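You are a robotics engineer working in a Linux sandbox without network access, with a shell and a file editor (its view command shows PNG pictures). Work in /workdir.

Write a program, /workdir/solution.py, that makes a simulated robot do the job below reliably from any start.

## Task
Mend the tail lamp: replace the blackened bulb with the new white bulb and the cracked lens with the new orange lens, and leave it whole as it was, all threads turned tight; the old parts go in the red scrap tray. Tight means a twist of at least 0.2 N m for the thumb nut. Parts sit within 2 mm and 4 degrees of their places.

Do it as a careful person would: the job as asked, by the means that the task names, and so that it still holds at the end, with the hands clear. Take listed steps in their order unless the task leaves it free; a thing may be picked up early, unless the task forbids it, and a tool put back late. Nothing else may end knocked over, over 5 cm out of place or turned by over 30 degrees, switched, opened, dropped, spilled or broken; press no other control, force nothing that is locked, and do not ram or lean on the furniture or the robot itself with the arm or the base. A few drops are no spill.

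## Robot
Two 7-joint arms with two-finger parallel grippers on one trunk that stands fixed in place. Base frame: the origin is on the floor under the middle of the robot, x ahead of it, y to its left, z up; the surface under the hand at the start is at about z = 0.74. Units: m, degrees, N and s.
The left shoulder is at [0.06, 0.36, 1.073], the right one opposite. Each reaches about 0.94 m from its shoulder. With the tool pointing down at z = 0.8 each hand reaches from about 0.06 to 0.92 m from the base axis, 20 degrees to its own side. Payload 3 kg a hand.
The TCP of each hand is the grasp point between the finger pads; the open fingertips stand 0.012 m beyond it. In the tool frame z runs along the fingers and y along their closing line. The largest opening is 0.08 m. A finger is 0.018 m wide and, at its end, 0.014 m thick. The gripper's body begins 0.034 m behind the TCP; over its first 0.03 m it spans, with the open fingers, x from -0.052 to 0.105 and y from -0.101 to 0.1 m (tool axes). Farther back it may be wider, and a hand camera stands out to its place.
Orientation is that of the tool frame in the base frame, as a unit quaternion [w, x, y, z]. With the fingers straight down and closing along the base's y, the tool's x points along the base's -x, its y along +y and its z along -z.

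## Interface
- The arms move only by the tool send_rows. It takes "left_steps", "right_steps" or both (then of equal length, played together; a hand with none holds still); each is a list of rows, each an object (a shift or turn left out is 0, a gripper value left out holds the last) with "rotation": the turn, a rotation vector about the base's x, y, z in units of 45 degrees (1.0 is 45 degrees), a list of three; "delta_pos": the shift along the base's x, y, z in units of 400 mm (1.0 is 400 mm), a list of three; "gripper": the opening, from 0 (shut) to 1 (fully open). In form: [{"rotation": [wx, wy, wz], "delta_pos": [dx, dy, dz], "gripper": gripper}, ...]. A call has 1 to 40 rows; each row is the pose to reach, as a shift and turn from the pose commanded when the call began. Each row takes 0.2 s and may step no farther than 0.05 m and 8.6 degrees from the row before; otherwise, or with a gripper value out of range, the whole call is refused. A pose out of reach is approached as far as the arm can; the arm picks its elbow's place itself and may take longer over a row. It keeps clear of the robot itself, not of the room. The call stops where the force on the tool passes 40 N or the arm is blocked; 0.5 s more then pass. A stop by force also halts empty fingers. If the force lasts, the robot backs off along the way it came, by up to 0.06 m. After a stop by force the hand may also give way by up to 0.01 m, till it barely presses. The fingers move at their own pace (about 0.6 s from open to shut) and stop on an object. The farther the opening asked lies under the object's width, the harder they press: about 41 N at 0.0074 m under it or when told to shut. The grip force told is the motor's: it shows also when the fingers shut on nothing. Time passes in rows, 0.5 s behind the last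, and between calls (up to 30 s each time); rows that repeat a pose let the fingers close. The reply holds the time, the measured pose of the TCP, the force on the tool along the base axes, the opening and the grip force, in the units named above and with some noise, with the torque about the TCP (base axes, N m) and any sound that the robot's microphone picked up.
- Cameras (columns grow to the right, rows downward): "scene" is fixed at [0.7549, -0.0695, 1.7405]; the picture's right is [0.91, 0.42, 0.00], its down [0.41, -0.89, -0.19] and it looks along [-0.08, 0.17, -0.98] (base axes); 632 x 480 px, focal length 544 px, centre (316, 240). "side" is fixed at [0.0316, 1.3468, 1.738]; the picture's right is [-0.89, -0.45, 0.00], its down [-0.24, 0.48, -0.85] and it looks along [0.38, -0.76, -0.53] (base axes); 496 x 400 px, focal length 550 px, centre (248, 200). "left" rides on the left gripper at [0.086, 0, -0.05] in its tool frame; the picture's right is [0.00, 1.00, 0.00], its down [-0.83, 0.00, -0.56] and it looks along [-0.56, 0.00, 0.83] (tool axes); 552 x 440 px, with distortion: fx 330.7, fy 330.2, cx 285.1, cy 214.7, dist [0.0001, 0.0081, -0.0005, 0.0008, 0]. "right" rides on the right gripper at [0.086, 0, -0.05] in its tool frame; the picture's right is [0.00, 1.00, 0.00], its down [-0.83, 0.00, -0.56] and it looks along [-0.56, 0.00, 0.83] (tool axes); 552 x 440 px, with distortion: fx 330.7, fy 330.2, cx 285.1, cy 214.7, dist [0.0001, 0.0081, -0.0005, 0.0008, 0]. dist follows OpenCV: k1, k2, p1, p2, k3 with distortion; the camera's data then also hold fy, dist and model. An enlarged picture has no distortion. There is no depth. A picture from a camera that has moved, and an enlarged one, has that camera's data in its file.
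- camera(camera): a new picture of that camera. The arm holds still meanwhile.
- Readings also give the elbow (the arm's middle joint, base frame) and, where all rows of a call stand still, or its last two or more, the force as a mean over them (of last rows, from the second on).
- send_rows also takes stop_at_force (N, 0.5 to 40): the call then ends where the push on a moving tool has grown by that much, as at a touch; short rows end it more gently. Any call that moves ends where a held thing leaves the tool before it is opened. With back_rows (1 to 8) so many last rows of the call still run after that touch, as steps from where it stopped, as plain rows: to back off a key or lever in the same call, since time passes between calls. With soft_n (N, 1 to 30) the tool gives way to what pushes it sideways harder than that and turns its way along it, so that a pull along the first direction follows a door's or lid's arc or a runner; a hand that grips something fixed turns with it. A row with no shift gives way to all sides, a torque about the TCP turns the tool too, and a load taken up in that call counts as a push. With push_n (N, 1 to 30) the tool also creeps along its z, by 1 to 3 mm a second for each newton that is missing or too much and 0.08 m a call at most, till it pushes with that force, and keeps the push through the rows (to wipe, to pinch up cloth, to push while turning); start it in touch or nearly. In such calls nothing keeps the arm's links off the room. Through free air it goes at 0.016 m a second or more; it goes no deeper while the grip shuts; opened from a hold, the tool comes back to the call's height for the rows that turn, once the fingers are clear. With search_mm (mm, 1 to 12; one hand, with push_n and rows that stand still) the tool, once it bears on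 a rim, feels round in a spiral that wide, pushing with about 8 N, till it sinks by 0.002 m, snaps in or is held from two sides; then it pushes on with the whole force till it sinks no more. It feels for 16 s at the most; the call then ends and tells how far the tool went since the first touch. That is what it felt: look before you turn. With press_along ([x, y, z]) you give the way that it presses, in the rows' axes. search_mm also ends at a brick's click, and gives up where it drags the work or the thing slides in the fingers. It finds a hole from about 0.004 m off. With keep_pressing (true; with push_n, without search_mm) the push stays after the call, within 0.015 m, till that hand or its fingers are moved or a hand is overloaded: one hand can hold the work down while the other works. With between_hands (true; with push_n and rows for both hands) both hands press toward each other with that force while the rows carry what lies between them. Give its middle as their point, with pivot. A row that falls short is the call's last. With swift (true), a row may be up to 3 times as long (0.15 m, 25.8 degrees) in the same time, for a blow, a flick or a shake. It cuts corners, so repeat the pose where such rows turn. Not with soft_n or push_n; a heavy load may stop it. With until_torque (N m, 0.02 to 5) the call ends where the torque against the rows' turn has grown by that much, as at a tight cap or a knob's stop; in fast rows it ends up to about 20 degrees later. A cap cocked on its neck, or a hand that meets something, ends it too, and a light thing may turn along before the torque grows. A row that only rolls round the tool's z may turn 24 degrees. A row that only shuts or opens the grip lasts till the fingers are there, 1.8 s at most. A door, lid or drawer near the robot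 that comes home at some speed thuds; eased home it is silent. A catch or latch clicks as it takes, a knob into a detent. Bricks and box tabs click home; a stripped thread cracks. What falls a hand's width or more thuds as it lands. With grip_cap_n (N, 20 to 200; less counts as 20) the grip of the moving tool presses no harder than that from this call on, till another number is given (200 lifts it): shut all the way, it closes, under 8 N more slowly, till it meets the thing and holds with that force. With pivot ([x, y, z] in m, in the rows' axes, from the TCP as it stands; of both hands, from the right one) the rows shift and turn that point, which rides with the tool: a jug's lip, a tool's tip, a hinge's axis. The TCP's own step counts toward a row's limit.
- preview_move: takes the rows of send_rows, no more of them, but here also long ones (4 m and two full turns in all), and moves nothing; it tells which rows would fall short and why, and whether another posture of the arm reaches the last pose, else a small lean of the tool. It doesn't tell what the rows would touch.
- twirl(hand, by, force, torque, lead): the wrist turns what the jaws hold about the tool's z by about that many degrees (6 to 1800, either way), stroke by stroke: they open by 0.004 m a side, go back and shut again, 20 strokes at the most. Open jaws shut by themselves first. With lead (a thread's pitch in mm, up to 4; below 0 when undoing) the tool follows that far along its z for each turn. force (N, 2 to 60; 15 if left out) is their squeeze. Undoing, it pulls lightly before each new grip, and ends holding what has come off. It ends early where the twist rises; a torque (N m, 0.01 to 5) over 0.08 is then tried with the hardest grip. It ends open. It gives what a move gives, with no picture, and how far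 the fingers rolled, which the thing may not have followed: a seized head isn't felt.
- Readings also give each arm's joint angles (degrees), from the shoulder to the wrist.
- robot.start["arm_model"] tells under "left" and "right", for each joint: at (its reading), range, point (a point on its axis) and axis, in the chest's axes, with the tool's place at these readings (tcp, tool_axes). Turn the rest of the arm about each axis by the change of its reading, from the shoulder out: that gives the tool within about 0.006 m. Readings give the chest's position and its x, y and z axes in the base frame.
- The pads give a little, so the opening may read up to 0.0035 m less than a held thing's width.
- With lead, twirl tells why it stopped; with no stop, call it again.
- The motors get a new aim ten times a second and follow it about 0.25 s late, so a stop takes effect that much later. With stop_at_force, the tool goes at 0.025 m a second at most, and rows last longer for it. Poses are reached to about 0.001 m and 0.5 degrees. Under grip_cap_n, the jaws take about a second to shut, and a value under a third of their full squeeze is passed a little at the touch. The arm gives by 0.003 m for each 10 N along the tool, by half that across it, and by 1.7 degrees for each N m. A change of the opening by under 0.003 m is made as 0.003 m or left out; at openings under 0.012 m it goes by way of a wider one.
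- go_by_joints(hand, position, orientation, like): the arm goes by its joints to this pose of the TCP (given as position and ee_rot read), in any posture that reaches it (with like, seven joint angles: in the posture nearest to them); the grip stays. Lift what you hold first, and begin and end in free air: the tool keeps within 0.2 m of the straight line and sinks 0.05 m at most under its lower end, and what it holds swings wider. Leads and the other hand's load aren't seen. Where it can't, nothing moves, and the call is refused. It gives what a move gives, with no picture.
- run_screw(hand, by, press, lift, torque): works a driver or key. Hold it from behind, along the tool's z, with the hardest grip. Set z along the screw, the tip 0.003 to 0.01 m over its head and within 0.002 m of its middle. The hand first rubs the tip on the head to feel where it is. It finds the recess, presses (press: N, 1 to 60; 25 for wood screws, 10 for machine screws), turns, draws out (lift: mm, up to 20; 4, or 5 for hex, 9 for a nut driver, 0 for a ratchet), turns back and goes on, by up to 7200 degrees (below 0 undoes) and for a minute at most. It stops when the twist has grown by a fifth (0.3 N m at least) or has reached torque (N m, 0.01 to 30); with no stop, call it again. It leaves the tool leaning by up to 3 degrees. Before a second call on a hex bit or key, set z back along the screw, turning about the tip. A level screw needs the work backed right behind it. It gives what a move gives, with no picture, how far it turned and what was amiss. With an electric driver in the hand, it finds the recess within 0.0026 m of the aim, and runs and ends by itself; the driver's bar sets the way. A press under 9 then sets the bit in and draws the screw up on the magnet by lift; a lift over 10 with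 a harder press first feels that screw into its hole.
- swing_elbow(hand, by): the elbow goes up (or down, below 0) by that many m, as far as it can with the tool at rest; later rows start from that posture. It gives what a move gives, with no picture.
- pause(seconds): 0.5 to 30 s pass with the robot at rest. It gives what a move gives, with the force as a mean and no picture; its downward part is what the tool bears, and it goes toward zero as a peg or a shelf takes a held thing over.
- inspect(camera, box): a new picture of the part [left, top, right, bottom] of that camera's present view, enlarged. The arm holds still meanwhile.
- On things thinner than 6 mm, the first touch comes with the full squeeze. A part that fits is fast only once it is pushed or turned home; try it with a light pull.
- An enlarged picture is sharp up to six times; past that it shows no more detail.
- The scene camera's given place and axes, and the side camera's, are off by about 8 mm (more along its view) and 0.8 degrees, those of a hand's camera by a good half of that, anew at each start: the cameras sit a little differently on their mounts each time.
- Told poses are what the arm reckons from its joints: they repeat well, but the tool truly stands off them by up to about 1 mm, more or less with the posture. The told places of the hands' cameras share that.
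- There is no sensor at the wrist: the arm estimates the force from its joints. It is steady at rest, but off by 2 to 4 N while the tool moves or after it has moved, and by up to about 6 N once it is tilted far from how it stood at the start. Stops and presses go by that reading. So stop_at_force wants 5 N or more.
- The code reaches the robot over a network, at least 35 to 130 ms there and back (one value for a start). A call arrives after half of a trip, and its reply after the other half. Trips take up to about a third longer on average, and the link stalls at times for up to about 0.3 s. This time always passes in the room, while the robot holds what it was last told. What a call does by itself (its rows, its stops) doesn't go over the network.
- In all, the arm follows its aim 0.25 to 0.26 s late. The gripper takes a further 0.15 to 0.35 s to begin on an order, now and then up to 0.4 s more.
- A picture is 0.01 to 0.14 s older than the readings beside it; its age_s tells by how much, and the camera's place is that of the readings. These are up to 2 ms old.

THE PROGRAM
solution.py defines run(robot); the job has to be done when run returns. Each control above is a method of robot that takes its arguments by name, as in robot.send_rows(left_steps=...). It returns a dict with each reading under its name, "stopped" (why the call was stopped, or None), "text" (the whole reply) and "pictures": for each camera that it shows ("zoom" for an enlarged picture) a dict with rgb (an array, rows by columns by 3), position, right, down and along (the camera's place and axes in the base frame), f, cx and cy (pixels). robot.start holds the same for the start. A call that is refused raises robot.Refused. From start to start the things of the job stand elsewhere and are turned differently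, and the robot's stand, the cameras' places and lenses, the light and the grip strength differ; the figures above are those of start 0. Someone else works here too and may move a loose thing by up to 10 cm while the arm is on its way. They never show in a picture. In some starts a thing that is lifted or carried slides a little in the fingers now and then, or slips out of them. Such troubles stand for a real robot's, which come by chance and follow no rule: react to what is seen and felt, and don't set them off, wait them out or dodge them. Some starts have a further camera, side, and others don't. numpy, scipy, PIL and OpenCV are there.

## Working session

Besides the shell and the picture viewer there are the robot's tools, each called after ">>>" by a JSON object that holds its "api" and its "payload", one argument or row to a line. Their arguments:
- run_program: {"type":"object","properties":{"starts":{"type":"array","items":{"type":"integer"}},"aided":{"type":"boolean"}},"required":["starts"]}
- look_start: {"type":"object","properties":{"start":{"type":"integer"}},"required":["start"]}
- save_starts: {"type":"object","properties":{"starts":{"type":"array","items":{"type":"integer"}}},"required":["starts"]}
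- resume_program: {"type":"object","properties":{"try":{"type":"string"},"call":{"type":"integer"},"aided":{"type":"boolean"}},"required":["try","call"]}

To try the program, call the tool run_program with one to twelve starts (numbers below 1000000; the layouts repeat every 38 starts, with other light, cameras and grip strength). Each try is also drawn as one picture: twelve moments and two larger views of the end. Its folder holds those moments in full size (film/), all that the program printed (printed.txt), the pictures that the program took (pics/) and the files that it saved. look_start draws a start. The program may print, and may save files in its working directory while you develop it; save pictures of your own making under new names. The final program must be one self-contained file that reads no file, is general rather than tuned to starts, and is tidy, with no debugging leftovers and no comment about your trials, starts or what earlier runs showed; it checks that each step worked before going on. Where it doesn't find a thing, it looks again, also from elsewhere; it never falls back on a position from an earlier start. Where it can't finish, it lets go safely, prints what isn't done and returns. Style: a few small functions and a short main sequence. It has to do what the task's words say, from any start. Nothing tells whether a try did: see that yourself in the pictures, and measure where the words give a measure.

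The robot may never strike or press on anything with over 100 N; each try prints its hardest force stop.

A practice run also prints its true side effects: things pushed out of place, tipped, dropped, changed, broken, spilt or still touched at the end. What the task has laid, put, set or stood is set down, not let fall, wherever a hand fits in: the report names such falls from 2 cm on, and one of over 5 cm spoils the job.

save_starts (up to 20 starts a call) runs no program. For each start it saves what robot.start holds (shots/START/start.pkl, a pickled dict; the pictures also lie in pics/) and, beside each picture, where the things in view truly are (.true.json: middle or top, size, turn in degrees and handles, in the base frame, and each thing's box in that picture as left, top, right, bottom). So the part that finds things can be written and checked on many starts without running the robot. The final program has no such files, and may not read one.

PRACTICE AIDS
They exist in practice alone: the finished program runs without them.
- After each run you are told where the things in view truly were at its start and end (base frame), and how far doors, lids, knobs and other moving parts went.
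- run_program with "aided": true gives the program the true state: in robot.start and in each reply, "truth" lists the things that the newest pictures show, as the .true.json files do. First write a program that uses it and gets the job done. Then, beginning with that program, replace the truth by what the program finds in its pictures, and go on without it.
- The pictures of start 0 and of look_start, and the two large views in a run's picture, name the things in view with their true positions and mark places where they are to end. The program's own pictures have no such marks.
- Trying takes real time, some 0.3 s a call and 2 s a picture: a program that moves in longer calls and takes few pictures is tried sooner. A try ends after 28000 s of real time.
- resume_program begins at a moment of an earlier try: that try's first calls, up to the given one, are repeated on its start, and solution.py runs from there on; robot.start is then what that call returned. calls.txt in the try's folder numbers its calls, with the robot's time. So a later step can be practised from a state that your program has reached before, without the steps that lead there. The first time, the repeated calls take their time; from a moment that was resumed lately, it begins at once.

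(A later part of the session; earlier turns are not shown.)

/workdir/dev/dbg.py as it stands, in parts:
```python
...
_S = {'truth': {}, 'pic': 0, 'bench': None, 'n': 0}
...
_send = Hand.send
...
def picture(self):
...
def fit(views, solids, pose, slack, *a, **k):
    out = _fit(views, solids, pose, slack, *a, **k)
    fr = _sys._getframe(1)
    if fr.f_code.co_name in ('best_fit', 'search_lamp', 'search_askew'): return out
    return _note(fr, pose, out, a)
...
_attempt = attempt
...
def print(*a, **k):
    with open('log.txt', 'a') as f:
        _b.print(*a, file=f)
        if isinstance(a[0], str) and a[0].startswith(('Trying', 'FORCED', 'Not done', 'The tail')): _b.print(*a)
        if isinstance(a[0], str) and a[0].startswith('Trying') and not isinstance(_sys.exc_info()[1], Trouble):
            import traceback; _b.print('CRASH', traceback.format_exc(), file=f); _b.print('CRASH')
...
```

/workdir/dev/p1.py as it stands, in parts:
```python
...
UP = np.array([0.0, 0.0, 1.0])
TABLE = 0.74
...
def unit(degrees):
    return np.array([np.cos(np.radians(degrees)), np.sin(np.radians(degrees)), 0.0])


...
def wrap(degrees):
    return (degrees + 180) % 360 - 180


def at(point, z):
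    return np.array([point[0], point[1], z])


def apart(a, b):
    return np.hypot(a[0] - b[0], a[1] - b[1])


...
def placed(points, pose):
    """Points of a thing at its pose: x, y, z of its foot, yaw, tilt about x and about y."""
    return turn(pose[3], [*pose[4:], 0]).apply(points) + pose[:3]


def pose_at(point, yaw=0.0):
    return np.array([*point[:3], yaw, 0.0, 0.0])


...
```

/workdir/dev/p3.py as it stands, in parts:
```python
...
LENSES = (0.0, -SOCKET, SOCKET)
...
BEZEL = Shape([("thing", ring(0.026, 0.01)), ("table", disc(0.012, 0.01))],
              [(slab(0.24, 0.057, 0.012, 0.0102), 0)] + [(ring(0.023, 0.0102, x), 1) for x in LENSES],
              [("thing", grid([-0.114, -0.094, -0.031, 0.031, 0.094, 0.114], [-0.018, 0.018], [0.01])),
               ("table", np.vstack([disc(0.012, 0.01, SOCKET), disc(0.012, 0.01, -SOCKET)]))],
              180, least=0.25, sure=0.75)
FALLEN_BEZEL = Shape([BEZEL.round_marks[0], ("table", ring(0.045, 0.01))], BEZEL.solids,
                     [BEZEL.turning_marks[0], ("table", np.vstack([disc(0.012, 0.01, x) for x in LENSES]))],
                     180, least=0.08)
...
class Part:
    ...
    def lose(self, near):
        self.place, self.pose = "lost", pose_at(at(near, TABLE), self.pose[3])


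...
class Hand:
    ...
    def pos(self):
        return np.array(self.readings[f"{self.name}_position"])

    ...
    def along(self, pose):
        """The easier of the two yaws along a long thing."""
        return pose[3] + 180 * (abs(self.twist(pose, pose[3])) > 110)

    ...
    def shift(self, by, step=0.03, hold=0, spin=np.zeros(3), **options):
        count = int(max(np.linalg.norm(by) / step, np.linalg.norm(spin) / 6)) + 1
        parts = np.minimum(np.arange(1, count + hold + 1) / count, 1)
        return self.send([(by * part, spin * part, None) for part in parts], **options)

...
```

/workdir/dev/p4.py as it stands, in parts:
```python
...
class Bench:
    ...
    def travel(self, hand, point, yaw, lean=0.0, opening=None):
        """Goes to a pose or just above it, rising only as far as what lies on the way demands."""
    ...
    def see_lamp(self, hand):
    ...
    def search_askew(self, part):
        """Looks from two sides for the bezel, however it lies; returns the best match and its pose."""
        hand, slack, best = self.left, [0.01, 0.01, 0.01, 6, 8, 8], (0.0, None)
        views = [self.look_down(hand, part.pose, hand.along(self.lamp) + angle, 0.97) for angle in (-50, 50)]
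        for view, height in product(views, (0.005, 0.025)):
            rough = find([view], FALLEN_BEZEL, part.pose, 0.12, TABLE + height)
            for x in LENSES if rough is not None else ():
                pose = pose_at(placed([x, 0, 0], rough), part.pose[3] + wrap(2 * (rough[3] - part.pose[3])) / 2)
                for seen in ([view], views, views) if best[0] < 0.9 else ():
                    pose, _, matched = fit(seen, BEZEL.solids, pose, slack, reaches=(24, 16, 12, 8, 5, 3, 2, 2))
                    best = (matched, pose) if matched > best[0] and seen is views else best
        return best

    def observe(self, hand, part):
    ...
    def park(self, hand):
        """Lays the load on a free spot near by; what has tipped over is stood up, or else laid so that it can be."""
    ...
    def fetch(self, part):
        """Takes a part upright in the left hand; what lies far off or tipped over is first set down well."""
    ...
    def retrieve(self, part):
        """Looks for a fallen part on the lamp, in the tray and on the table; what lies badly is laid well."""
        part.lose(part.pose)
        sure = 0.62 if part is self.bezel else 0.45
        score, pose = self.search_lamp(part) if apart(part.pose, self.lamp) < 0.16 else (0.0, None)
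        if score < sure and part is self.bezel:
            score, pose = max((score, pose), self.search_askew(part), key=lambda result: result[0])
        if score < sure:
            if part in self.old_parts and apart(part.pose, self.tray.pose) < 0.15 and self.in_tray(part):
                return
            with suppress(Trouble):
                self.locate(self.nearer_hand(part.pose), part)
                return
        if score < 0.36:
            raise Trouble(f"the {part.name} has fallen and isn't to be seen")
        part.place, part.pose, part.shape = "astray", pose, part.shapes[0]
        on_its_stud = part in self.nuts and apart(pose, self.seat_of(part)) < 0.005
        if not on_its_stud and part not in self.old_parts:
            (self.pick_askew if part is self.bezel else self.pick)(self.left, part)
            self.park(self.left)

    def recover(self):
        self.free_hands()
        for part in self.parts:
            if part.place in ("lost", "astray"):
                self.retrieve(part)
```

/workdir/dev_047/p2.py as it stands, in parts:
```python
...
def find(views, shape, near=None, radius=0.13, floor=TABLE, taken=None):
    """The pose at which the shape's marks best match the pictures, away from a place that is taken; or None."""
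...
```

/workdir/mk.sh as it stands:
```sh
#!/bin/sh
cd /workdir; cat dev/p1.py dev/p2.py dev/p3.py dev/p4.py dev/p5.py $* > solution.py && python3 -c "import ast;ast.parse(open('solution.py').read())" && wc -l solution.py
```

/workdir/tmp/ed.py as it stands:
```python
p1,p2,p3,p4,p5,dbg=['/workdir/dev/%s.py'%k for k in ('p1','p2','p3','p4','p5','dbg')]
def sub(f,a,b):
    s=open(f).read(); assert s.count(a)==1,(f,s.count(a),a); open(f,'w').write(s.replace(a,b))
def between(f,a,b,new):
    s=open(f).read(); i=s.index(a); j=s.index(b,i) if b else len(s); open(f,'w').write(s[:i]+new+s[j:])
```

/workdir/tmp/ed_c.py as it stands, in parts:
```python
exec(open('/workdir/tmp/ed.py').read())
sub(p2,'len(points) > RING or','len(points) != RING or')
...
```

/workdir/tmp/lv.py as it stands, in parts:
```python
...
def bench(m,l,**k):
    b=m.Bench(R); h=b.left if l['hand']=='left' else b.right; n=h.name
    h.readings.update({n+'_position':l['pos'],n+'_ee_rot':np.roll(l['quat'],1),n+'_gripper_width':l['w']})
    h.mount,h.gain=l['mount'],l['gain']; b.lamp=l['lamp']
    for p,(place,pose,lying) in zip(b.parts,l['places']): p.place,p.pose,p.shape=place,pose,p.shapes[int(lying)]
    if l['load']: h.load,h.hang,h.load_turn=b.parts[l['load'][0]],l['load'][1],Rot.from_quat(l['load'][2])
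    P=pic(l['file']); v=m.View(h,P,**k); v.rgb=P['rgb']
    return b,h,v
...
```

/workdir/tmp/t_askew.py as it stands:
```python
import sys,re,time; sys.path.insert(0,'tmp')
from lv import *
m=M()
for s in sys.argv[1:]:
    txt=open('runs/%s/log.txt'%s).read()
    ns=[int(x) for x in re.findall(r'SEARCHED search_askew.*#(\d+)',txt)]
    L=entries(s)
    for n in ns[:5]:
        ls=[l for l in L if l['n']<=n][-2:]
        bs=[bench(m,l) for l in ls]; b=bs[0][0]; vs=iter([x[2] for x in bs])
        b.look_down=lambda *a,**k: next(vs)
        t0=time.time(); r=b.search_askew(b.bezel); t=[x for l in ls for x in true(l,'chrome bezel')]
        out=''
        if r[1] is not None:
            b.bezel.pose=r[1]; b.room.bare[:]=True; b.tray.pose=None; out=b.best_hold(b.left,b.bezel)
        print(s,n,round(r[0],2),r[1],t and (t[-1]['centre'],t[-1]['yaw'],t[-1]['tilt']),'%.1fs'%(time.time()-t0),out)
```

```bash
cd /workdir && cp -r dev dev_050 && python3 - <<'E'
exec(open('/workdir/tmp/ed.py').read())
sub(p4,'''        for view, height in product(views, (0.005, 0.025)):
            rough = find([view], FALLEN_BEZEL, part.pose, 0.12, TABLE + height)
            for x in LENSES if rough is not None else ():
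                pose = pose_at(placed([x, 0, 0], rough), part.pose[3] + wrap(2 * (rough[3] - part.pose[3])) / 2)
                for seen in ([view], views, views) if best[0] < 0.9 else ():
                    pose, _, matched = fit(seen, BEZEL.solids, pose, slack, reaches=(24, 16, 12, 8, 5, 3, 2, 2))
                    best = (matched, pose) if matched > best[0] and seen is views else best
        return best
''','''        starts, yaw = [], part.pose[3]
        for view, height in product(views, (0.005, 0.025)):
            rough = find([view], FALLEN_BEZEL, part.pose, 0.12, TABLE + height)
            for x in LENSES if rough is not None else ():
                starts.append(([view], pose_at(placed([x, 0, 0], rough), yaw + wrap(2 * (rough[3] - yaw)) / 2)))
        for side, (roll, z) in product((0.0, -0.015, 0.015), ((-35, 0.016), (35, 0.016), (-25, 0.045), (25, 0.045))):
            starts.append((views, np.r_[placed([0, side, z], part.pose), yaw, roll * unit(yaw)[:2]]))
        for first_views, pose in starts:
            for seen in (first_views, views, views) if best[0] < 0.9 else ():
                pose, _, matched = fit(seen, BEZEL.solids, pose, slack, reaches=(24, 16, 12, 8, 5, 3, 2, 2))
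                best = (matched, pose) if matched > best[0] and seen is views else best
        return best
''')
E
python3 tmp/t_askew.py 050_start2284 050_start2317 | cut -c1-200
cat > dev/x5.py <<'E'

def scrap(bench, part):
    rng = np.random.default_rng(int(abs(bench.lamp[0]) * 1e6) % 9973)
    hand, bezel = bench.left, bench.bezel
    for cycle in range(_S.get('cycles', 5)):
        def carry(bench):
            bench.see_lamp(hand); bench.fetch(bezel)
        if not _attempt(bench, 'fetch the bezel', carry): break
        yaw = hand.along(bench.lamp)
        side = [rng.uniform(-0.003, 0.003), rng.uniform(0.005, 0.06), rng.uniform(0.02, 0.05)][cycle % 3]
        point = bench.lamp[:3] - side * unit(yaw - 90) * (1 if (unit(yaw - 90)[0] < 0) else -1) + rng.uniform(-1, 1) * abs(side) * 0.6 * unit(yaw)
        bench.travel(hand, at(point, TABLE + 0.075), yaw + rng.uniform(-1, 1) * abs(side) * 150)
        _send(hand, [(np.zeros(3), np.zeros(3), 0.078)] * 4); hand.load = None; bezel.lose(hand.pos); z = hand.pos[2]
        hand.shift(0.05 * UP); hand.shift(0.05 * UP); hand.picture()
        t = _S['truth'].get('chrome bezel')
        print('FORCED', round(side, 3), t['centre'][2], t['tilt'], '#%d' % _S['n'])
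        def back(bench):
            bench.recover()
        if not _attempt(bench, 'recover the bezel', back): break
    _S['last'] = 0
E
sed -n '/^for _name in/,$p' dev/x4.py >> dev/x5.py; ./mk.sh dev/dbg.py dev/x5.py
```

```text
050_start2284 158 0.97 [  0.5874   0.1948   0.7379 -83.7604   0.0143   0.1061] ([0.586, 0.194, 0.745], -83.0, 0) 1.3s (-0.031, -90, 0.016, 0.044)
050_start2284 193 0.96 [ 0.5759  0.3111  0.7535 53.1421 -8.1092 -0.8244] ([0.575, 0.311, 0.76], 53.0, 8) 1.0s (0.0, 0, 0.0565, 0.075)
050_start2284 228 0.99 [  0.573    0.1977   0.7529 -81.5916  -4.0799  29.3745] ([0.575, 0.198, 0.758], -81.0, 30) 1.3s (-0.031, 90, 0.016, 0.044)
050_start2284 271 0.86 [  0.5569   0.1665   0.7628 -79.7905  -9.1776  54.7427] ([0.56, 0.167, 0.766], -80.0, 56) 4.1s (-0.031, 90, 0.016, 0.044)
050_start2284 305 0.92 [  0.5709   0.1699   0.7538 278.3765  -4.7147  32.4989] ([0.573, 0.17, 0.76], -81.0, 34) 1.7s (-0.031, 90, 0.016, 0.044)
050_start2317 137 0.99 [  0.7509   0.2298   0.7556 -75.5181  -7.654   -2.1094] ([0.75, 0.23, 0.761], -75.0, 8) 1.3s (-0.031, -90, 0.016, 0.044)
050_start2317 173 0.92 [   0.6962    0.3358    0.7455 -135.8255   -1.2659    1.9127] ([0.696, 0.334, 0.75], -136.0, 2) 1.5s (-0.031, 90, 0.016, 0.044)
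050_start2317 210 0.94 [  0.704    0.3816   0.7512  -7.9711 -21.3416   2.8344] ([0.704, 0.382, 0.755], -8.0, 21) 1.1s (0.031, -90, 0.016, 0.044)
050_start2317 225 1.0 [  0.701    0.3881   0.7477 -10.2819 -15.5985   2.9106] ([0.701, 0.388, 0.752], -10.0, 15) 1.1s (-0.05, 0, 0.0565, 0.075)
050_start2317 238 1.0 [  0.7009   0.388    0.7476 -10.4097 -14.8036   2.6711] ([0.701, 0.388, 0.752], -10.0, 15) 1.0s (0.05, 0, 0.0565, 0.075)
1676 solution.py
```

>>> {"api": "run_program", "payload": {
  "starts": [2281,2284,2287,2306,2312,2314],
  "aided": true
}}

```text
start 2281: the program ran to its end; ended at 771 s after 345 calls; force stops 0; side effects: none; picture: runs/051_start2281/film.png
truly, at the start (base frame, m): tail lamp body middle [0.643, 0.118, 0.766], turned -106.0 degrees; orange lens middle [0.529, 0.319, 0.76], turned 11.0 degrees; red lens middle [0.643, 0.118, 0.782], turned -106.0 degrees; white lens middle [0.626, 0.058, 0.782], turned -106.0 degrees; chrome bezel middle [0.643, 0.118, 0.773], turned -106.0 degrees; white bulb middle [0.632, 0.356, 0.751], turned -73.0 degrees; thumb nut middle [0.672, 0.22, 0.786], turned -106.0 degrees; thumb nut middle [0.614, 0.016, 0.786], turned -106.0 degrees; cracked lens middle [0.66, 0.177, 0.782], turned -106.0 degrees; red scrap tray inside top [0.67, -0.155, 0.744], turned -90.0 degrees; red scrap tray middle [0.67, -0.155, 0.755], turned -90.0 degrees; drilled block middle [0.69, 0.435, 0.749], turned -90.0 degrees
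truly, at the end (base frame, m): tail lamp body middle [0.618, 0.087, 0.766], turned -106.0 degrees; orange lens middle [0.529, 0.319, 0.76], turned 11.0 degrees; red lens middle [0.618, 0.087, 0.782], turned -107.0 degrees; white lens middle [0.601, 0.027, 0.782], turned -105.0 degrees; chrome bezel middle [0.586, 0.505, 0.745], turned 74.0 degrees; white bulb middle [0.632, 0.356, 0.751], turned -73.0 degrees; thumb nut middle [0.675, 0.281, 0.747], turned -105.0 degrees; thumb nut middle [0.511, -0.125, 0.747], turned -79.0 degrees; cracked lens middle [0.634, 0.146, 0.782], turned -117.0 degrees; red scrap tray inside top [0.67, -0.156, 0.744], turned -90.0 degrees; drilled block middle [0.69, 0.435, 0.749], turned -90.0 degrees
FORCED 0.001 0.792 21 #136
FORCED 0.053 0.748 6 #174
Trying to recover the bezel: the bezel slipped out of the fingers
FORCED 0.031 0.745 180 #239
FORCED -0.002 0.773 180 #280
FORCED 0.03 0.761 143 #315
Not done: loosen the blackened bulb; scrap the blackened bulb; fit the new bulb; fit the new lens; put the bezel back; screw a thumb nut tight; screw a thumb nut tight; put the lamp back

start 2284: the program ran to its end; ended at 723 s after 324 calls; force stops 0; side effects: none; picture: runs/051_start2284/film.png
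truly, at the start (base frame, m): tail lamp body middle [0.531, 0.089, 0.766], turned -81.0 degrees; orange lens middle [0.677, 0.112, 0.76], turned -179.0 degrees; red lens middle [0.531, 0.089, 0.782], turned -81.0 degrees; white lens middle [0.54, 0.027, 0.782], turned -81.0 degrees; chrome bezel middle [0.531, 0.089, 0.773], turned -81.0 degrees; white bulb middle [0.705, 0.293, 0.751], turned 113.0 degrees; thumb nut middle [0.515, 0.193, 0.786], turned -81.0 degrees; thumb nut middle [0.547, -0.016, 0.786], turned -81.0 degrees; cracked lens middle [0.521, 0.15, 0.782], turned -81.0 degrees; red scrap tray inside top [0.67, -0.155, 0.744], turned -90.0 degrees; red scrap tray middle [0.67, -0.155, 0.755], turned -90.0 degrees; drilled block middle [0.69, 0.435, 0.749], turned -90.0 degrees
truly, at the end (base frame, m): 
FORCED 0.0 0.773 0 #127
FORCED 0.026 0.745 180 #160
FORCED 0.023 0.745 0 #199
FORCED 0.002 0.792 30 #237
FORCED 0.026 0.745 180 #295
Not done: loosen the blackened bulb; scrap the blackened bulb; fit the new bulb; fit the new lens; put the bezel back; screw a thumb nut tight; screw a thumb nut tight; put the lamp back

start 2287: the program ran to its end; ended at 748 s after 359 calls; force stops 0; side effects: none; picture: runs/051_start2287/film.png
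truly, at the start (base frame, m): tail lamp body middle [0.541, 0.177, 0.766], turned -153.0 degrees; orange lens middle [0.456, 0.345, 0.76], turned -86.0 degrees; red lens middle [0.541, 0.177, 0.782], turned -153.0 degrees; white lens middle [0.486, 0.149, 0.782], turned -153.0 degrees; chrome bezel middle [0.541, 0.177, 0.773], turned -153.0 degrees; white bulb middle [0.495, 0.448, 0.751], turned -111.0 degrees; thumb nut middle [0.635, 0.226, 0.786], turned -153.0 degrees; thumb nut middle [0.446, 0.128, 0.786], turned -153.0 degrees; cracked lens middle [0.596, 0.206, 0.782], turned -153.0 degrees; red scrap tray inside top [0.62, -0.155, 0.744], turned -90.0 degrees; red scrap tray middle [0.62, -0.155, 0.755], turned -90.0 degrees; drilled block middle [0.64, 0.435, 0.749], turned -90.0 degrees; tail lamp leaflet middle [0.872, 0.197, 0.873], turned -104.0 degrees
truly, at the end (base frame, m): tail lamp body middle [0.528, 0.16, 0.766], turned -115.0 degrees; orange lens middle [0.456, 0.345, 0.76], turned -86.0 degrees; red lens middle [0.529, 0.16, 0.782], turned -105.0 degrees; white lens middle [0.503, 0.103, 0.782], turned -112.0 degrees; chrome bezel middle [0.706, 0.281, 0.745], turned -114.0 degrees; white bulb middle [0.495, 0.448, 0.751], turned -111.0 degrees; thumb nut middle [0.556, 0.371, 0.747], turned -118.0 degrees; thumb nut middle [0.481, -0.095, 0.747], turned -107.0 degrees; cracked lens middle [0.554, 0.216, 0.782], turned -111.0 degrees; red scrap tray inside top [0.62, -0.155, 0.744], turned -90.0 degrees; drilled block middle [0.64, 0.435, 0.749], turned -90.0 degrees
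FORCED 0.002 0.794 31 #146
FORCED 0.033 0.745 180 #184
FORCED 0.023 0.745 0 #222
FORCED 0.002 0.792 32 #271
FORCED 0.033 0.745 180 #329
Not done: loosen the blackened bulb; scrap the blackened bulb; fit the new bulb; fit the new lens; put the bezel back; screw a thumb nut tight; screw a thumb nut tight; put the lamp back

start 2306: the program ran to its end; ended at 647 s after 306 calls; force stops 0; side effects: none; picture: runs/051_start2306/film.png
truly, at the start (base frame, m): tail lamp body middle [0.675, -0.071, 0.766], turned -109.0 degrees; orange lens middle [0.6, 0.294, 0.76], turned -90.0 degrees; red lens middle [0.675, -0.071, 0.782], turned -109.0 degrees; white lens middle [0.655, -0.13, 0.782], turned -109.0 degrees; chrome bezel middle [0.675, -0.071, 0.773], turned -109.0 degrees; white bulb middle [0.499, 0.053, 0.751], turned 67.0 degrees; thumb nut middle [0.71, 0.029, 0.786], turned -109.0 degrees; thumb nut middle [0.64, -0.172, 0.786], turned -109.0 degrees; cracked lens middle [0.695, -0.013, 0.782], turned -109.0 degrees; red scrap tray inside top [0.67, -0.305, 0.744], turned -90.0 degrees; red scrap tray middle [0.67, -0.305, 0.755], turned -90.0 degrees; drilled block middle [0.69, 0.285, 0.749], turned -90.0 degrees; tail lamp leaflet middle [0.965, -0.025, 0.873], turned -99.0 degrees
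truly, at the end (base frame, m): tail lamp body middle [0.662, -0.057, 0.766], turned -114.0 degrees; orange lens middle [0.6, 0.294, 0.76], turned -90.0 degrees; red lens middle [0.662, -0.057, 0.782], turned -116.0 degrees; white lens middle [0.637, -0.113, 0.782], turned -90.0 degrees; chrome bezel middle [0.747, -0.078, 0.745], turned -116.0 degrees; white bulb middle [0.499, 0.053, 0.751], turned 67.0 degrees; thumb nut middle [0.645, 0.145, 0.747], turned -22.0 degrees; thumb nut middle [0.524, -0.052, 0.747], turned -137.0 degrees; cracked lens middle [0.686, 0.001, 0.782], turned -111.0 degrees; red scrap tray inside top [0.67, -0.305, 0.744], turned -90.0 degrees; red scrap tray middle [0.67, -0.305, 0.755], turned -90.0 degrees; drilled block middle [0.69, 0.285, 0.749], turned -90.0 degrees
FORCED -0.001 0.773 0 #139
FORCED 0.027 0.745 180 #174
Trying to recover the bezel: the fingers didn't close on the bezel
Trying to recover the bezel: the fingers didn't close on the bezel
Trying to recover the bezel: the fingers didn't close on the bezel
Trying to recover the bezel: the fingers didn't close on the bezel
Trying to recover the bezel: the fingers didn't close on the bezel
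Trying to recover the bezel: the fingers didn't close on the bezel
Trying to recover the bezel: the fingers didn't close on the bezel
Not done: loosen the blackened bulb; scrap the blackened bulb; fit the new bulb; fit the new lens; put the bezel back; screw a thumb nut tight; screw a thumb nut tight; put the lamp back

start 2312: the program ran to its end; ended at 688 s after 312 calls; force stops 0; side effects: none; picture: runs/051_start2312/film.png
truly, at the start (base frame, m): tail lamp body middle [0.605, 0.054, 0.766], turned -77.0 degrees; orange lens middle [0.54, 0.247, 0.76], turned 13.0 degrees; red lens middle [0.605, 0.054, 0.782], turned -77.0 degrees; white lens middle [0.619, -0.006, 0.782], turned -77.0 degrees; chrome bezel middle [0.605, 0.054, 0.773], turned -77.0 degrees; white bulb middle [0.78, 0.258, 0.751], turned 3.0 degrees; thumb nut middle [0.581, 0.157, 0.786], turned -77.0 degrees; thumb nut middle [0.629, -0.049, 0.786], turned -77.0 degrees; cracked lens middle [0.591, 0.114, 0.782], turned -77.0 degrees; red scrap tray inside top [0.67, -0.205, 0.744], turned -90.0 degrees; red scrap tray middle [0.67, -0.205, 0.755], turned -90.0 degrees; drilled block middle [0.69, 0.385, 0.749], turned -90.0 degrees
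truly, at the end (base frame, m): tail lamp body middle [0.598, 0.05, 0.766], turned -79.0 degrees; orange lens middle [0.54, 0.247, 0.76], turned 13.0 degrees; red lens middle [0.597, 0.05, 0.782], turned -71.0 degrees; white lens middle [0.609, -0.011, 0.782], turned -64.0 degrees; chrome bezel middle [0.586, 0.416, 0.745], turned -79.0 degrees; white bulb middle [0.78, 0.258, 0.751], turned 3.0 degrees; thumb nut middle [0.631, 0.25, 0.747], turned -107.0 degrees; thumb nut middle [0.51, -0.096, 0.747], turned 2.0 degrees; cracked lens middle [0.585, 0.111, 0.782], turned -80.0 degrees; red scrap tray inside top [0.67, -0.205, 0.744], turned -90.0 degrees; drilled block middle [0.69, 0.385, 0.749], turned -90.0 degrees
FORCED 0.002 0.792 21 #128
FORCED 0.037 0.748 6 #162
FORCED 0.048 0.745 0 #205
FORCED 0.001 0.79 17 #247
FORCED 0.032 0.745 0 #282
Not done: loosen the blackened bulb; scrap the blackened bulb; fit the new bulb; fit the new lens; put the bezel back; screw a thumb nut tight; screw a thumb nut tight; put the lamp back

start 2314: the program ran to its end; ended at 935 s after 451 calls; force stops 0; side effects: none; picture: runs/051_start2314/film.png
truly, at the start (base frame, m): tail lamp body middle [0.573, 0.174, 0.766], turned -23.0 degrees; orange lens middle [0.477, 0.408, 0.76], turned 125.0 degrees; red lens middle [0.574, 0.174, 0.782], turned -23.0 degrees; white lens middle [0.63, 0.15, 0.782], turned -23.0 degrees; chrome bezel middle [0.574, 0.174, 0.773], turned -23.0 degrees; white bulb middle [0.536, 0.348, 0.751], turned -135.0 degrees; thumb nut middle [0.476, 0.216, 0.786], turned -23.0 degrees; thumb nut middle [0.671, 0.132, 0.786], turned -23.0 degrees; cracked lens middle [0.517, 0.198, 0.782], turned -23.0 degrees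; red scrap tray inside top [0.62, -0.155, 0.744], turned -90.0 degrees; drilled block middle [0.596, 0.414, 0.749], turned -91.0 degrees; red scrap tray middle [0.62, -0.155, 0.755], turned -90.0 degrees
truly, at the end (base frame, m): tail lamp body middle [0.573, 0.161, 0.766], turned -65.0 degrees; orange lens middle [0.477, 0.408, 0.76], turned 125.0 degrees; red lens middle [0.574, 0.161, 0.782], turned -61.0 degrees; white lens middle [0.599, 0.105, 0.782], turned -82.0 degrees; chrome bezel middle [0.706, 0.309, 0.745], turned 90.0 degrees; white bulb middle [0.536, 0.348, 0.751], turned -135.0 degrees; thumb nut middle [0.467, 0.34, 0.747], turned -67.0 degrees; thumb nut middle [0.466, -0.022, 0.747], turned -57.0 degrees; cracked lens middle [0.548, 0.217, 0.782], turned -58.0 degrees; red scrap tray inside top [0.62, -0.155, 0.744], turned -90.0 degrees; drilled block middle [0.595, 0.428, 0.749], turned -91.0 degrees
Trying to take off the bezel: the bezel slipped out of the fingers
FORCED -0.001 0.792 22 #151
FORCED 0.017 0.745 180 #185
Trying to scrap the cracked lens: the bezel slipped out of the fingers
Trying to scrap the cracked lens: the right hand was stopped: stopped in row 1 (left hand): the held thing left the tool; the commanded pose is now the measured one
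FORCED 0.002 0.79 162 #267
FORCED 0.035 0.745 0 #300
FORCED 0.027 0.745 180 #340
FORCED -0.003 0.792 158 #381
FORCED 0.029 0.745 0 #421
Not done: loosen the blackened bulb; scrap the blackened bulb; fit the new bulb; fit the new lens; put the bezel back; screw a thumb nut tight; screw a thumb nut tight; put the lamp back
```

```bash
cd /workdir; sed -n '/FORCED 0.027/,$p' runs/051_start2306/log.txt | cut -c1-230 | head -50
```

```text
FORCED 0.027 0.745 180 #174
 428.1 #175 r grip<let_go<free_hands [ 0.3999 -0.4199  1.04  ] [ 0.1 -0.1] F [-1.2, 0.1, -1.3] Tz 0.0 w 0.0802 j3 -5  
 428.8 #176 l grip<let_go<free_hands [ 0.6919 -0.0559  0.928 ] [-109.6   -0.2] F [0.0, 0.9, 0.8] Tz 0.18 w 0.0775 j3 36  
SEARCHED search_lamp bezel 0.48 [   0.6626   -0.0508    0.768  -473.6078   -4.3167  -10.0447] true [0.747, -0.078, 0.745] -116.0 180 #180
SEARCHED search_askew bezel 1.0 [   0.7483   -0.076     0.7384 -116.0388   -0.2165   -0.3795] true [0.747, -0.078, 0.745] -116.0 180 #184
HOLD (-0.031, -90, 0.016, 0.044) [   0.7483   -0.076     0.7384 -116.0388   -0.2165   -0.3795]
 453.5 #185 l travel<pick_askew<retrieve [ 0.7565 -0.0457  0.8095] [-199.5   -0.4] F [0.5, 0.5, 0.2] Tz 0.06 w 0.0437 j3 37  ['left hand out of reach, approached as far as the arm can: row 20 (row 20: the arm is stretched; short b
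 454.4 #186 l go<settle<pick_askew [ 0.7572 -0.045   0.808 ] [-201.    -0.5] F [-0.5, 1.4, -0.3] Tz 0.04 w 0.0437 j3 37  ['left hand out of reach, approached as far as the arm can: row 1 (row 1: the arm is stretched; short by 0.00
 455.2 #187 l go<settle<pick_askew [ 0.7573 -0.0441  0.8071] [-201.8   -0.5] F [0.8, 1.1, 1.1] Tz 0.03 w 0.0437 j3 37  ['left hand out of reach, approached as far as the arm can: row 1 (row 1: the arm is stretched; short by 0.007 
 455.9 #188 l go<settle<pick_askew [ 0.7572 -0.0439  0.806 ] [-202.3   -0.5] F [1.6, 0.0, 1.4] Tz 0.05 w 0.0437 j3 37  ['left hand out of reach, approached as far as the arm can: row 1 (row 1: the arm is stretched; short by 0.007 
 456.7 #189 l shift<pick_askew<retrieve [ 0.7583 -0.0432  0.8054] [-202.3   -0.7] F [-0.3, 0.9, 0.2] Tz 0.05 w 0.0437 j3 36  ['left hand out of reach, approached as far as the arm can: row 1 (row 1: the arm is stretched; short by 
 458.0 #190 l shift<pick_askew<retrieve [ 0.7573 -0.0452  0.7963] [-202.3   -0.8] F [0.7, 0.7, -0.6] Tz 0.03 w 0.0437 j3 34  ['left hand out of reach, approached as far as the arm can: row 2 (row 2: the arm is stretched; short by 
 459.3 #191 l grip<clasp<pick_askew [ 0.7573 -0.0451  0.7963] [-202.3   -0.8] F [0.7, 0.7, -0.6] Tz 0.02 w 0.0 j3 34  
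Trying to recover the bezel: the fingers didn't close on the bezel
 460.1 #192 r grip<let_go<free_hands [ 0.3999 -0.4199  1.04  ] [ 0.1 -0.1] F [0.5, 0.2, -0.1] Tz -0.02 w 0.0802 j3 -5  
 461.2 #193 l grip<let_go<free_hands [ 0.7573 -0.0451  0.7963] [-202.3   -0.8] F [0.7, 0.7, -0.6] Tz 0.02 w 0.016 j3 34  
 462.1 #194 l shift<back_off<free_hands [ 0.7572 -0.0443  0.8414] [-202.3   -0.7] F [1.5, 1.8, -0.4] Tz -0.06 w 0.016 j3 36  
SEARCHED search_lamp bezel 0.3 [   0.736    -0.0492    0.7714 -474.2158    7.4886    9.6969] true [0.747, -0.078, 0.745] -116.0 180 #198
SEARCHED search_askew bezel 1.0 [   0.7482   -0.076     0.7386 -116.0486   -0.2789   -0.6519] true [0.747, -0.078, 0.745] -116.0 180 #202
HOLD (0.031, -90, 0.016, 0.044) [   0.7482   -0.076     0.7386 -116.0486   -0.2789   -0.6519]
 483.0 #203 l travel<pick_askew<retrieve [ 0.729  -0.0899  0.8255] [-185.8   -0.1] F [0.1, 0.6, -1.2] Tz 0.13 w 0.0441 j3 29  ['left hand out of reach, approached as far as the arm can: row 18 (row 18: the arm is stretched; short 
 483.8 #204 l go<settle<pick_askew [ 0.7283 -0.0904  0.8219] [-189.1   -0.1] F [0.5, 0.3, 0.5] Tz 0.05 w 0.0441 j3 28  ['left hand out of reach, approached as far as the arm can: row 1 (row 1: the arm is stretched; short by 0.006 
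 484.6 #205 l go<settle<pick_askew [ 0.7272 -0.0917  0.8185] [-192.    -0.1] F [1.0, 1.0, 2.7] Tz 0.04 w 0.0441 j3 28  ['left hand out of reach, approached as far as the arm can: row 1 (row 1: the arm is stretched; short by 0.005 
 485.4 #206 l go<settle<pick_askew [ 0.727  -0.0921  0.8174] [-193.    -0.1] F [1.0, -0.2, 1.5] Tz 0.0 w 0.0441 j3 24  ['left hand out of reach, approached as far as the arm can: row 1 (row 1: the arm is stretched; short by 0.009 
 486.2 #207 l shift<pick_askew<retrieve [ 0.727  -0.0921  0.8162] [-193.    -0.1] F [1.6, 0.7, 0.5] Tz 0.02 w 0.0441 j3 24  ['left hand out of reach, approached as far as the arm can: row 1 (row 1: the arm is stretched; short by 0
 487.3 #208 l shift<pick_askew<retrieve [ 0.7263 -0.0924  0.8075] [-193.    -0.2] F [0.5, 0.2, 2.8] Tz 0.06 w 0.0441 j3 18  ['left hand out of reach, approached as far as the arm can: row 2 (row 2: the arm is stretched; short by 0
 488.9 #209 l grip<clasp<pick_askew [ 0.7267 -0.0927  0.8079] [-193.    -0.3] F [0.3, 0.1, 1.4] Tz 0.09 w 0.0 j3 17  
Trying to recover the bezel: the fingers didn't close on the bezel
 489.7 #210 r grip<let_go<free_hands [ 0.3999 -0.4199  1.04  ] [ 0.1 -0.1] F [-0.1, 0.1, -0.6] Tz 0.09 w 0.0802 j3 -5  
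 490.8 #211 l grip<let_go<free_hands [ 0.7267 -0.0927  0.8078] [-193.    -0.3] F [0.4, 0.1, 1.4] Tz 0.08 w 0.016 j3 17  
 491.9 #212 l shift<back_off<free_hands [ 0.7264 -0.0923  0.8531] [-193.    -0.3] F [0.7, 0.6, 0.0] Tz 0.03 w 0.016 j3 19  
SEARCHED search_lamp bezel 0.29 [   0.7362   -0.0488    0.7721 -474.184     7.5431    9.9216] true [0.747, -0.078, 0.745] -116.0 180 #216
SEARCHED search_askew bezel 1.0 [   0.7483   -0.0755    0.7391 -116.0857   -0.1164   -0.5779] true [0.747, -0.078, 0.745] -116.0 180 #220
HOLD (-0.031, 90, 0.016, 0.044) [   0.7483   -0.0755    0.7391 -116.0857   -0.1164   -0.5779]
 510.0 #221 l travel<pick_askew<retrieve [ 0.7562 -0.0447  0.8157] [-29.3  -0.1] F [1.1, -0.2, -1.7] Tz 0.09 w 0.0437 j3 -1  ['left hand out of reach, approached as far as the arm can: row 6 (row 6: the arm is stretched; short by 
 510.7 #222 l go<settle<pick_askew [ 0.7558 -0.0443  0.8146] [-28.8  -0.3] F [0.1, 1.4, 0.1] Tz 0.07 w 0.0437 j3 -1  ['left hand out of reach, approached as far as the arm can: row 1 (row 1: the arm is stretched; short by 0.013 m 
 511.5 #223 l go<settle<pick_askew [ 0.756  -0.0445  0.8135] [-28.4  -0.2] F [0.4, 0.1, -0.2] Tz 0.11 w 0.0437 j3 -1  ['left hand out of reach, approached as far as the arm can: row 1 (row 1: the arm is stretched; short by 0.012 m
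 512.2 #224 l go<settle<pick_askew [ 0.7561 -0.0447  0.8126] [-28.4  -0. ] F [1.1, -0.3, 0.1] Tz 0.09 w 0.0437 j3 -1  ['left hand out of reach, approached as far as the arm can: row 1 (row 1: the arm is stretched; short by 0.011 m
 513.0 #225 l shift<pick_askew<retrieve [ 0.7566 -0.0446  0.8098] [-28.4   0.3] F [0.4, 0.0, 1.1] Tz 0.08 w 0.0437 j3 -1  ['left hand out of reach, approached as far as the arm can: row 1 (row 1: the arm is stretched; short by 0.0
 514.1 #226 l shift<pick_askew<retrieve [ 0.7561 -0.0444  0.8005] [-28.4   0.3] F [1.1, 1.8, 0.6] Tz 0.07 w 0.0437 j3 -1  ['left hand out of reach, approached as far as the arm can: row 2 (row 2: the arm is stretched; short by 0.0
 515.9 #227 l grip<clasp<pick_askew [ 0.7561 -0.0444  0.8004] [-28.4   0.3] F [1.1, 1.8, 0.6] Tz 0.08 w 0.0 j3 -1  
Trying to recover the bezel: the fingers didn't close on the bezel
 516.6 #228 r grip<let_go<free_hands [ 0.3999 -0.4199  1.04  ] [ 0.1 -0.1] F [-0.5, -0.6, -0.3] Tz -0.07 w 0.0802 j3 -5  
 517.7 #229 l grip<let_go<free_hands [ 0.756  -0.0444  0.8004] [-28.4   0.3] F [1.1, 1.8, 0.6] Tz 0.07 w 0.016 j3 -1  
 518.8 #230 l shift<back_off<free_hands [ 0.7559 -0.0445  0.8451] [-28.2   0.2] F [0.7, 0.9, -0.6] Tz -0.05 w 0.016 j3 0  
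SEARCHED search_lamp bezel 0.3 [   0.736    -0.0487    0.7716 -474.1807    7.4947    9.8577] true [0.747, -0.078, 0.745] -116.0 180 #234
SEARCHED search_askew bezel 1.0 [   0.7483   -0.0759    0.7384 -116.0538   -0.3577   -0.6864] true [0.747, -0.078, 0.745] -116.0 180 #238
HOLD (0.031, 90, 0.016, 0.044) [   0.7483   -0.0759    0.7384 -116.0538   -0.3577   -0.6864]
 539.7 #239 l travel<pick_askew<retrieve [ 0.7279 -0.0899  0.8264] [-31.5  -0.2] F [1.4, -0.2, 1.4] Tz 0.02 w 0.0445 j3 1  ['left hand out of reach, approached as far as the arm can: row 7 (row 7: the arm is stretched; short by 0.
 540.5 #240 l go<settle<pick_askew [ 0.7282 -0.0898  0.8243] [-30.9  -0.1] F [0.0, 1.4, 2.8] Tz 0.0 w 0.0445 j3 1  ['left hand out of reach, approached as far as the arm can: row 1 (row 1: the arm is stretched; short by 0.027 m an
```

```bash
cd /workdir && sed -n '/FORCED 0.017/,/FORCED 0.002/p' runs/051_start2314/log.txt | cut -c1-260 | head -70
```

```text
FORCED 0.017 0.745 180 #185
 465.8 #186 r grip<let_go<free_hands [ 0.3997 -0.4201  1.0405] [-0.1  0.3] F [-0.7, -0.8, 0.1] Tz -0.18 w 0.0801 j3 -5  
 466.6 #187 l grip<let_go<free_hands [0.5916 0.1612 0.9296] [-66.7  -0.2] F [-0.5, -0.6, 0.0] Tz -0.03 w 0.0777 j3 56  
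SEARCHED search_lamp bezel 0.49 [   0.5697    0.1639    0.768  -425.4113    4.702   -10.564 ] true [0.659, 0.196, 0.745] -65.0 180 #191
SEARCHED search_askew bezel 1.0 [  0.6584   0.1978   0.7394 -65.4698   0.2509  -0.2144] true [0.659, 0.196, 0.745] -65.0 180 #195
HOLD (-0.031, -90, 0.016, 0.044) [  0.6584   0.1978   0.7394 -65.4698   0.2509  -0.2144]
 494.6 #200 l shift<pick_askew<retrieve [0.6455 0.2259 0.8032] [-155.6    0.2] F [-2.3, 1.9, 1.2] Tz -0.16 w 0.0437 j3 52  
 497.1 #201 l shift<pick_askew<retrieve [0.6457 0.2252 0.7542] [-155.6    0.2] F [-1.2, 0.2, 1.9] Tz -0.09 w 0.0437 j3 48  
 498.5 #202 l grip<clasp<pick_askew [0.6457 0.2256 0.7537] [-155.5    0.2] F [-1.7, 0.5, 1.3] Tz -0.1 w 0.0156 j3 48  
 499.7 #203 l shift<pick_askew<retrieve [0.6449 0.2258 0.7604] [-155.6    0.2] F [-1.8, -1.1, -1.8] Tz -0.4 w 0.0156 j3 48  
 502.1 #204 l shift<pick_askew<retrieve [0.6455 0.2264 0.7854] [-155.6    0.2] F [-0.1, 0.6, -2.7] Tz -0.26 w 0.0156 j3 51  
 502.1    plan set_down [0.705  0.2789 0.7537] -360.2 0.0
 509.4 #206 l go<set_down<park [0.7051 0.2785 0.7612] [-0.1 -0. ] F [0.2, 0.9, 0.9] Tz 0.04 w 0.0156 j3 25  
 511.3 #207 l shift<touch_down<feel_for [0.7058 0.2787 0.7536] [-0.1 -0. ] F [-1.3, -0.7, -0.7] Tz 0.05 w 0.0156 j3 25 stopped in row 7 (left hand): the force on the tool changed by as much 
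 512.5 #208 l grip<let_go<set_down [0.7047 0.2789 0.754 ] [-0.1 -0. ] F [-1.9, -0.5, 1.3] Tz -0.03 w 0.0317 j3 25  
 513.5 #209 l shift<back_off<set_down [0.7046 0.2785 0.7988] [-0.1 -0. ] F [-0.4, -1.1, -0.3] Tz -0.2 w 0.0317 j3 28  
 516.3 #211    fit track lamp [0.5727 0.1623 0.74  ] [-425.2    0.     0. ] m 0.93 moved [-0.1  0.5  0. ] ('ERR', [-0.3, 1.3], 0.766, -65.0, 0) 
 516.3    plan reach_for [0.7057 0.3098 0.7538] -270.2 0.0
 521.4 #213    fit measure bezel [0.7062 0.3106 0.74  ] [89.8  0.   0. ] m 0.98 moved [-1.6 -1.2  0. ] ('ERR', [47.2, 114.6], 0.745, -65.0, 180) 
 526.4 #217 l go<lower<reach_for [0.7064 0.3108 0.756 ] [89.6 -0.1] F [-1.4, -0.5, 2.1] Tz -0.12 w 0.0741 j3 13  
 528.9 #219 l grip<clasp<take [0.7065 0.3108 0.7535] [89.8 -0.1] F [-2.1, 0.1, 0.9] Tz 0.07 w 0.0567 j3 13  
 529.6 #220 l shift<pick<fetch [0.706  0.3109 0.7778] [89.8 -0.2] F [-1.0, 0.7, -1.1] Tz -0.31 w 0.0567 j3 13  
 535.8 #222 l travel<scrap<attempt [0.6003 0.1887 0.8275] [-69.5   0.2] F [-0.1, 1.3, 0.5] Tz -0.13 w 0.0237 j3 47 stopped in row 1 (left hand): the held thing left the tool; the comman 
Trying to scrap the cracked lens: the bezel slipped out of the fingers
 536.3 #223 r grip<let_go<free_hands [ 0.3997 -0.4202  1.0405] [-0.1  0.3] F [-1.3, -1.0, -0.7] Tz -0.14 w 0.0801 j3 -5 stopped in row 1 (left hand): the held thing left the tool; the comman 
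Trying to scrap the cracked lens: the right hand was stopped: stopped in row 1 (left hand): the held thing left the tool; the commanded pose is now the measured one
 537.1 #224 r grip<let_go<free_hands [ 0.3997 -0.4201  1.0405] [-0.1  0.3] F [-1.3, -1.0, -0.6] Tz -0.14 w 0.0801 j3 -5  
 538.1 #225 l grip<let_go<free_hands [0.6003 0.1888 0.8276] [-69.4   0.2] F [-0.3, 0.4, 1.0] Tz -0.06 w 0.0161 j3 47  
 539.1 #226 l shift<back_off<free_hands [0.6006 0.1886 0.872 ] [-69.4   0.2] F [-1.6, 0.2, -0.2] Tz -0.16 w 0.0161 j3 52  
SEARCHED search_lamp bezel 0.41 [   0.579     0.1683    0.768  -426.4037    0.7432    3.4363] true [0.632, 0.193, 0.745] -65.0 180 #230
 559.5 #235 by joints left [-141.2, 48.9, 134.5, 154.2, -35.2, 68.8, 19.5] -> [-4.3, -34.8, -5.5, 156.5, -3.8, 58.5, -7.1] None
SEARCHED search_askew bezel 0.97 [  0.6314   0.1951   0.7402 115.3462  -0.1936   1.0316] true [0.632, 0.193, 0.745] -65.0 180 #237
HOLD (0.031, 90, 0.016, 0.044) [  0.6314   0.1951   0.7402 115.3462  -0.1936   1.0316]
 578.5 #242 l shift<pick_askew<retrieve [0.6196 0.2229 0.8036] [-154.6    1. ] F [-2.4, 0.1, -0.3] Tz -0.13 w 0.0437 j3 20  
 581.1 #243 l shift<pick_askew<retrieve [0.6187 0.2234 0.7548] [-154.6    0.9] F [-1.1, 0.2, 3.2] Tz -0.2 w 0.0437 j3 17  
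 583.0 #244 l grip<clasp<pick_askew [0.6181 0.2234 0.7544] [-154.6    1.2] F [-1.8, 0.8, 2.0] Tz -0.12 w 0.0156 j3 17  
 584.2 #245 l shift<pick_askew<retrieve [0.6179 0.2238 0.7612] [-154.7    0.3] F [-0.6, 0.5, -3.4] Tz -0.24 w 0.0156 j3 17  
 586.6 #246 l shift<pick_askew<retrieve [0.6181 0.2244 0.7869] [-154.7    0.3] F [-0.2, -0.1, -3.5] Tz -0.3 w 0.0156 j3 18  
 586.6    plan set_down [0.69   0.3089 0.7536] -360.2 0.0
 593.8 #248 l go<set_down<park [0.6896 0.3084 0.7615] [ 0.1 -0.1] F [-0.6, -0.5, 0.2] Tz -0.16 w 0.0156 j3 -8  
 595.7 #249 l shift<touch_down<feel_for [0.6904 0.3085 0.7547] [ 0.1 -0.2] F [-2.3, -0.9, -0.4] Tz 0.0 w 0.0156 j3 -8 stopped in row 7 (left hand): the force on the tool changed by as much 
 596.9 #250 l grip<let_go<set_down [0.6893 0.3086 0.7548] [ 0.1 -0.2] F [-1.8, -0.2, 2.1] Tz 0.06 w 0.0317 j3 -8  
 597.9 #251 l shift<back_off<set_down [0.6897 0.3085 0.7995] [ 0.1 -0.2] F [0.2, 0.7, 0.7] Tz -0.15 w 0.0317 j3 -9  
 600.5 #253    fit track lamp [0.5726 0.1619 0.74  ] [-425.2    0.     0. ] m 0.90 moved [-0.2 -0.4  0. ] ('ERR', [-0.4, 0.9], 0.766, -65.0, 0) 
 600.5    plan reach_for [0.6902 0.3396 0.7538] -450.2 0.0
 603.0 #255    fit measure bezel [0.6904 0.3404 0.74  ] [90.1  0.   0. ] m 0.99 moved [-0.8 -0.2  0. ] ('ERR', [-0.6, 1.4], 0.745, 90.0, 180) 
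 608.0 #259 l go<lower<reach_for [0.6904 0.3412 0.7553] [-89.6  -0.2] F [-0.8, 0.6, 2.9] Tz -0.01 w 0.0741 j3 2  
 610.5 #261 l grip<clasp<take [0.6902 0.3398 0.7542] [-90.2  -0.2] F [-2.0, -0.6, 2.6] Tz 0.05 w 0.0567 j3 2  
 611.3 #262 l shift<pick<fetch [0.6899 0.3397 0.7784] [-90.2  -0.2] F [-2.6, -0.2, -2.1] Tz -0.12 w 0.0567 j3 2  
 616.5 #265 l shift<scrap<attempt [0.5744 0.1628 0.8806] [-65.    0.2] F [-1.4, -0.2, -0.5] Tz -0.14 w 0.0777 j3 0  
 617.5 #266 l shift<scrap<attempt [0.5746 0.163  0.9303] [-65.    0.2] F [0.3, 1.5, 0.5] Tz -0.2 w 0.0777 j3 1  
FORCED 0.002 0.79 162 #267
```

```bash
cd /workdir && python3 - <<'E'
exec(open('/workdir/tmp/ed.py').read())
sub(p4,'''            (self.pick_askew if part is self.bezel else self.pick)(self.left, part)
            self.park(self.left)
''','''            hand = self.left if apart(pose, self.left.shoulder) < 0.78 else self.right
            (self.pick_askew if part is self.bezel else self.pick)(hand, part)
            self.park(hand)
''')
sub('/workdir/dev/x5.py',"_S.get('cycles', 5)","_S.get('cycles', 3)")
E
./mk.sh dev/dbg.py dev/x5.py
```

```text
1677 solution.py
```

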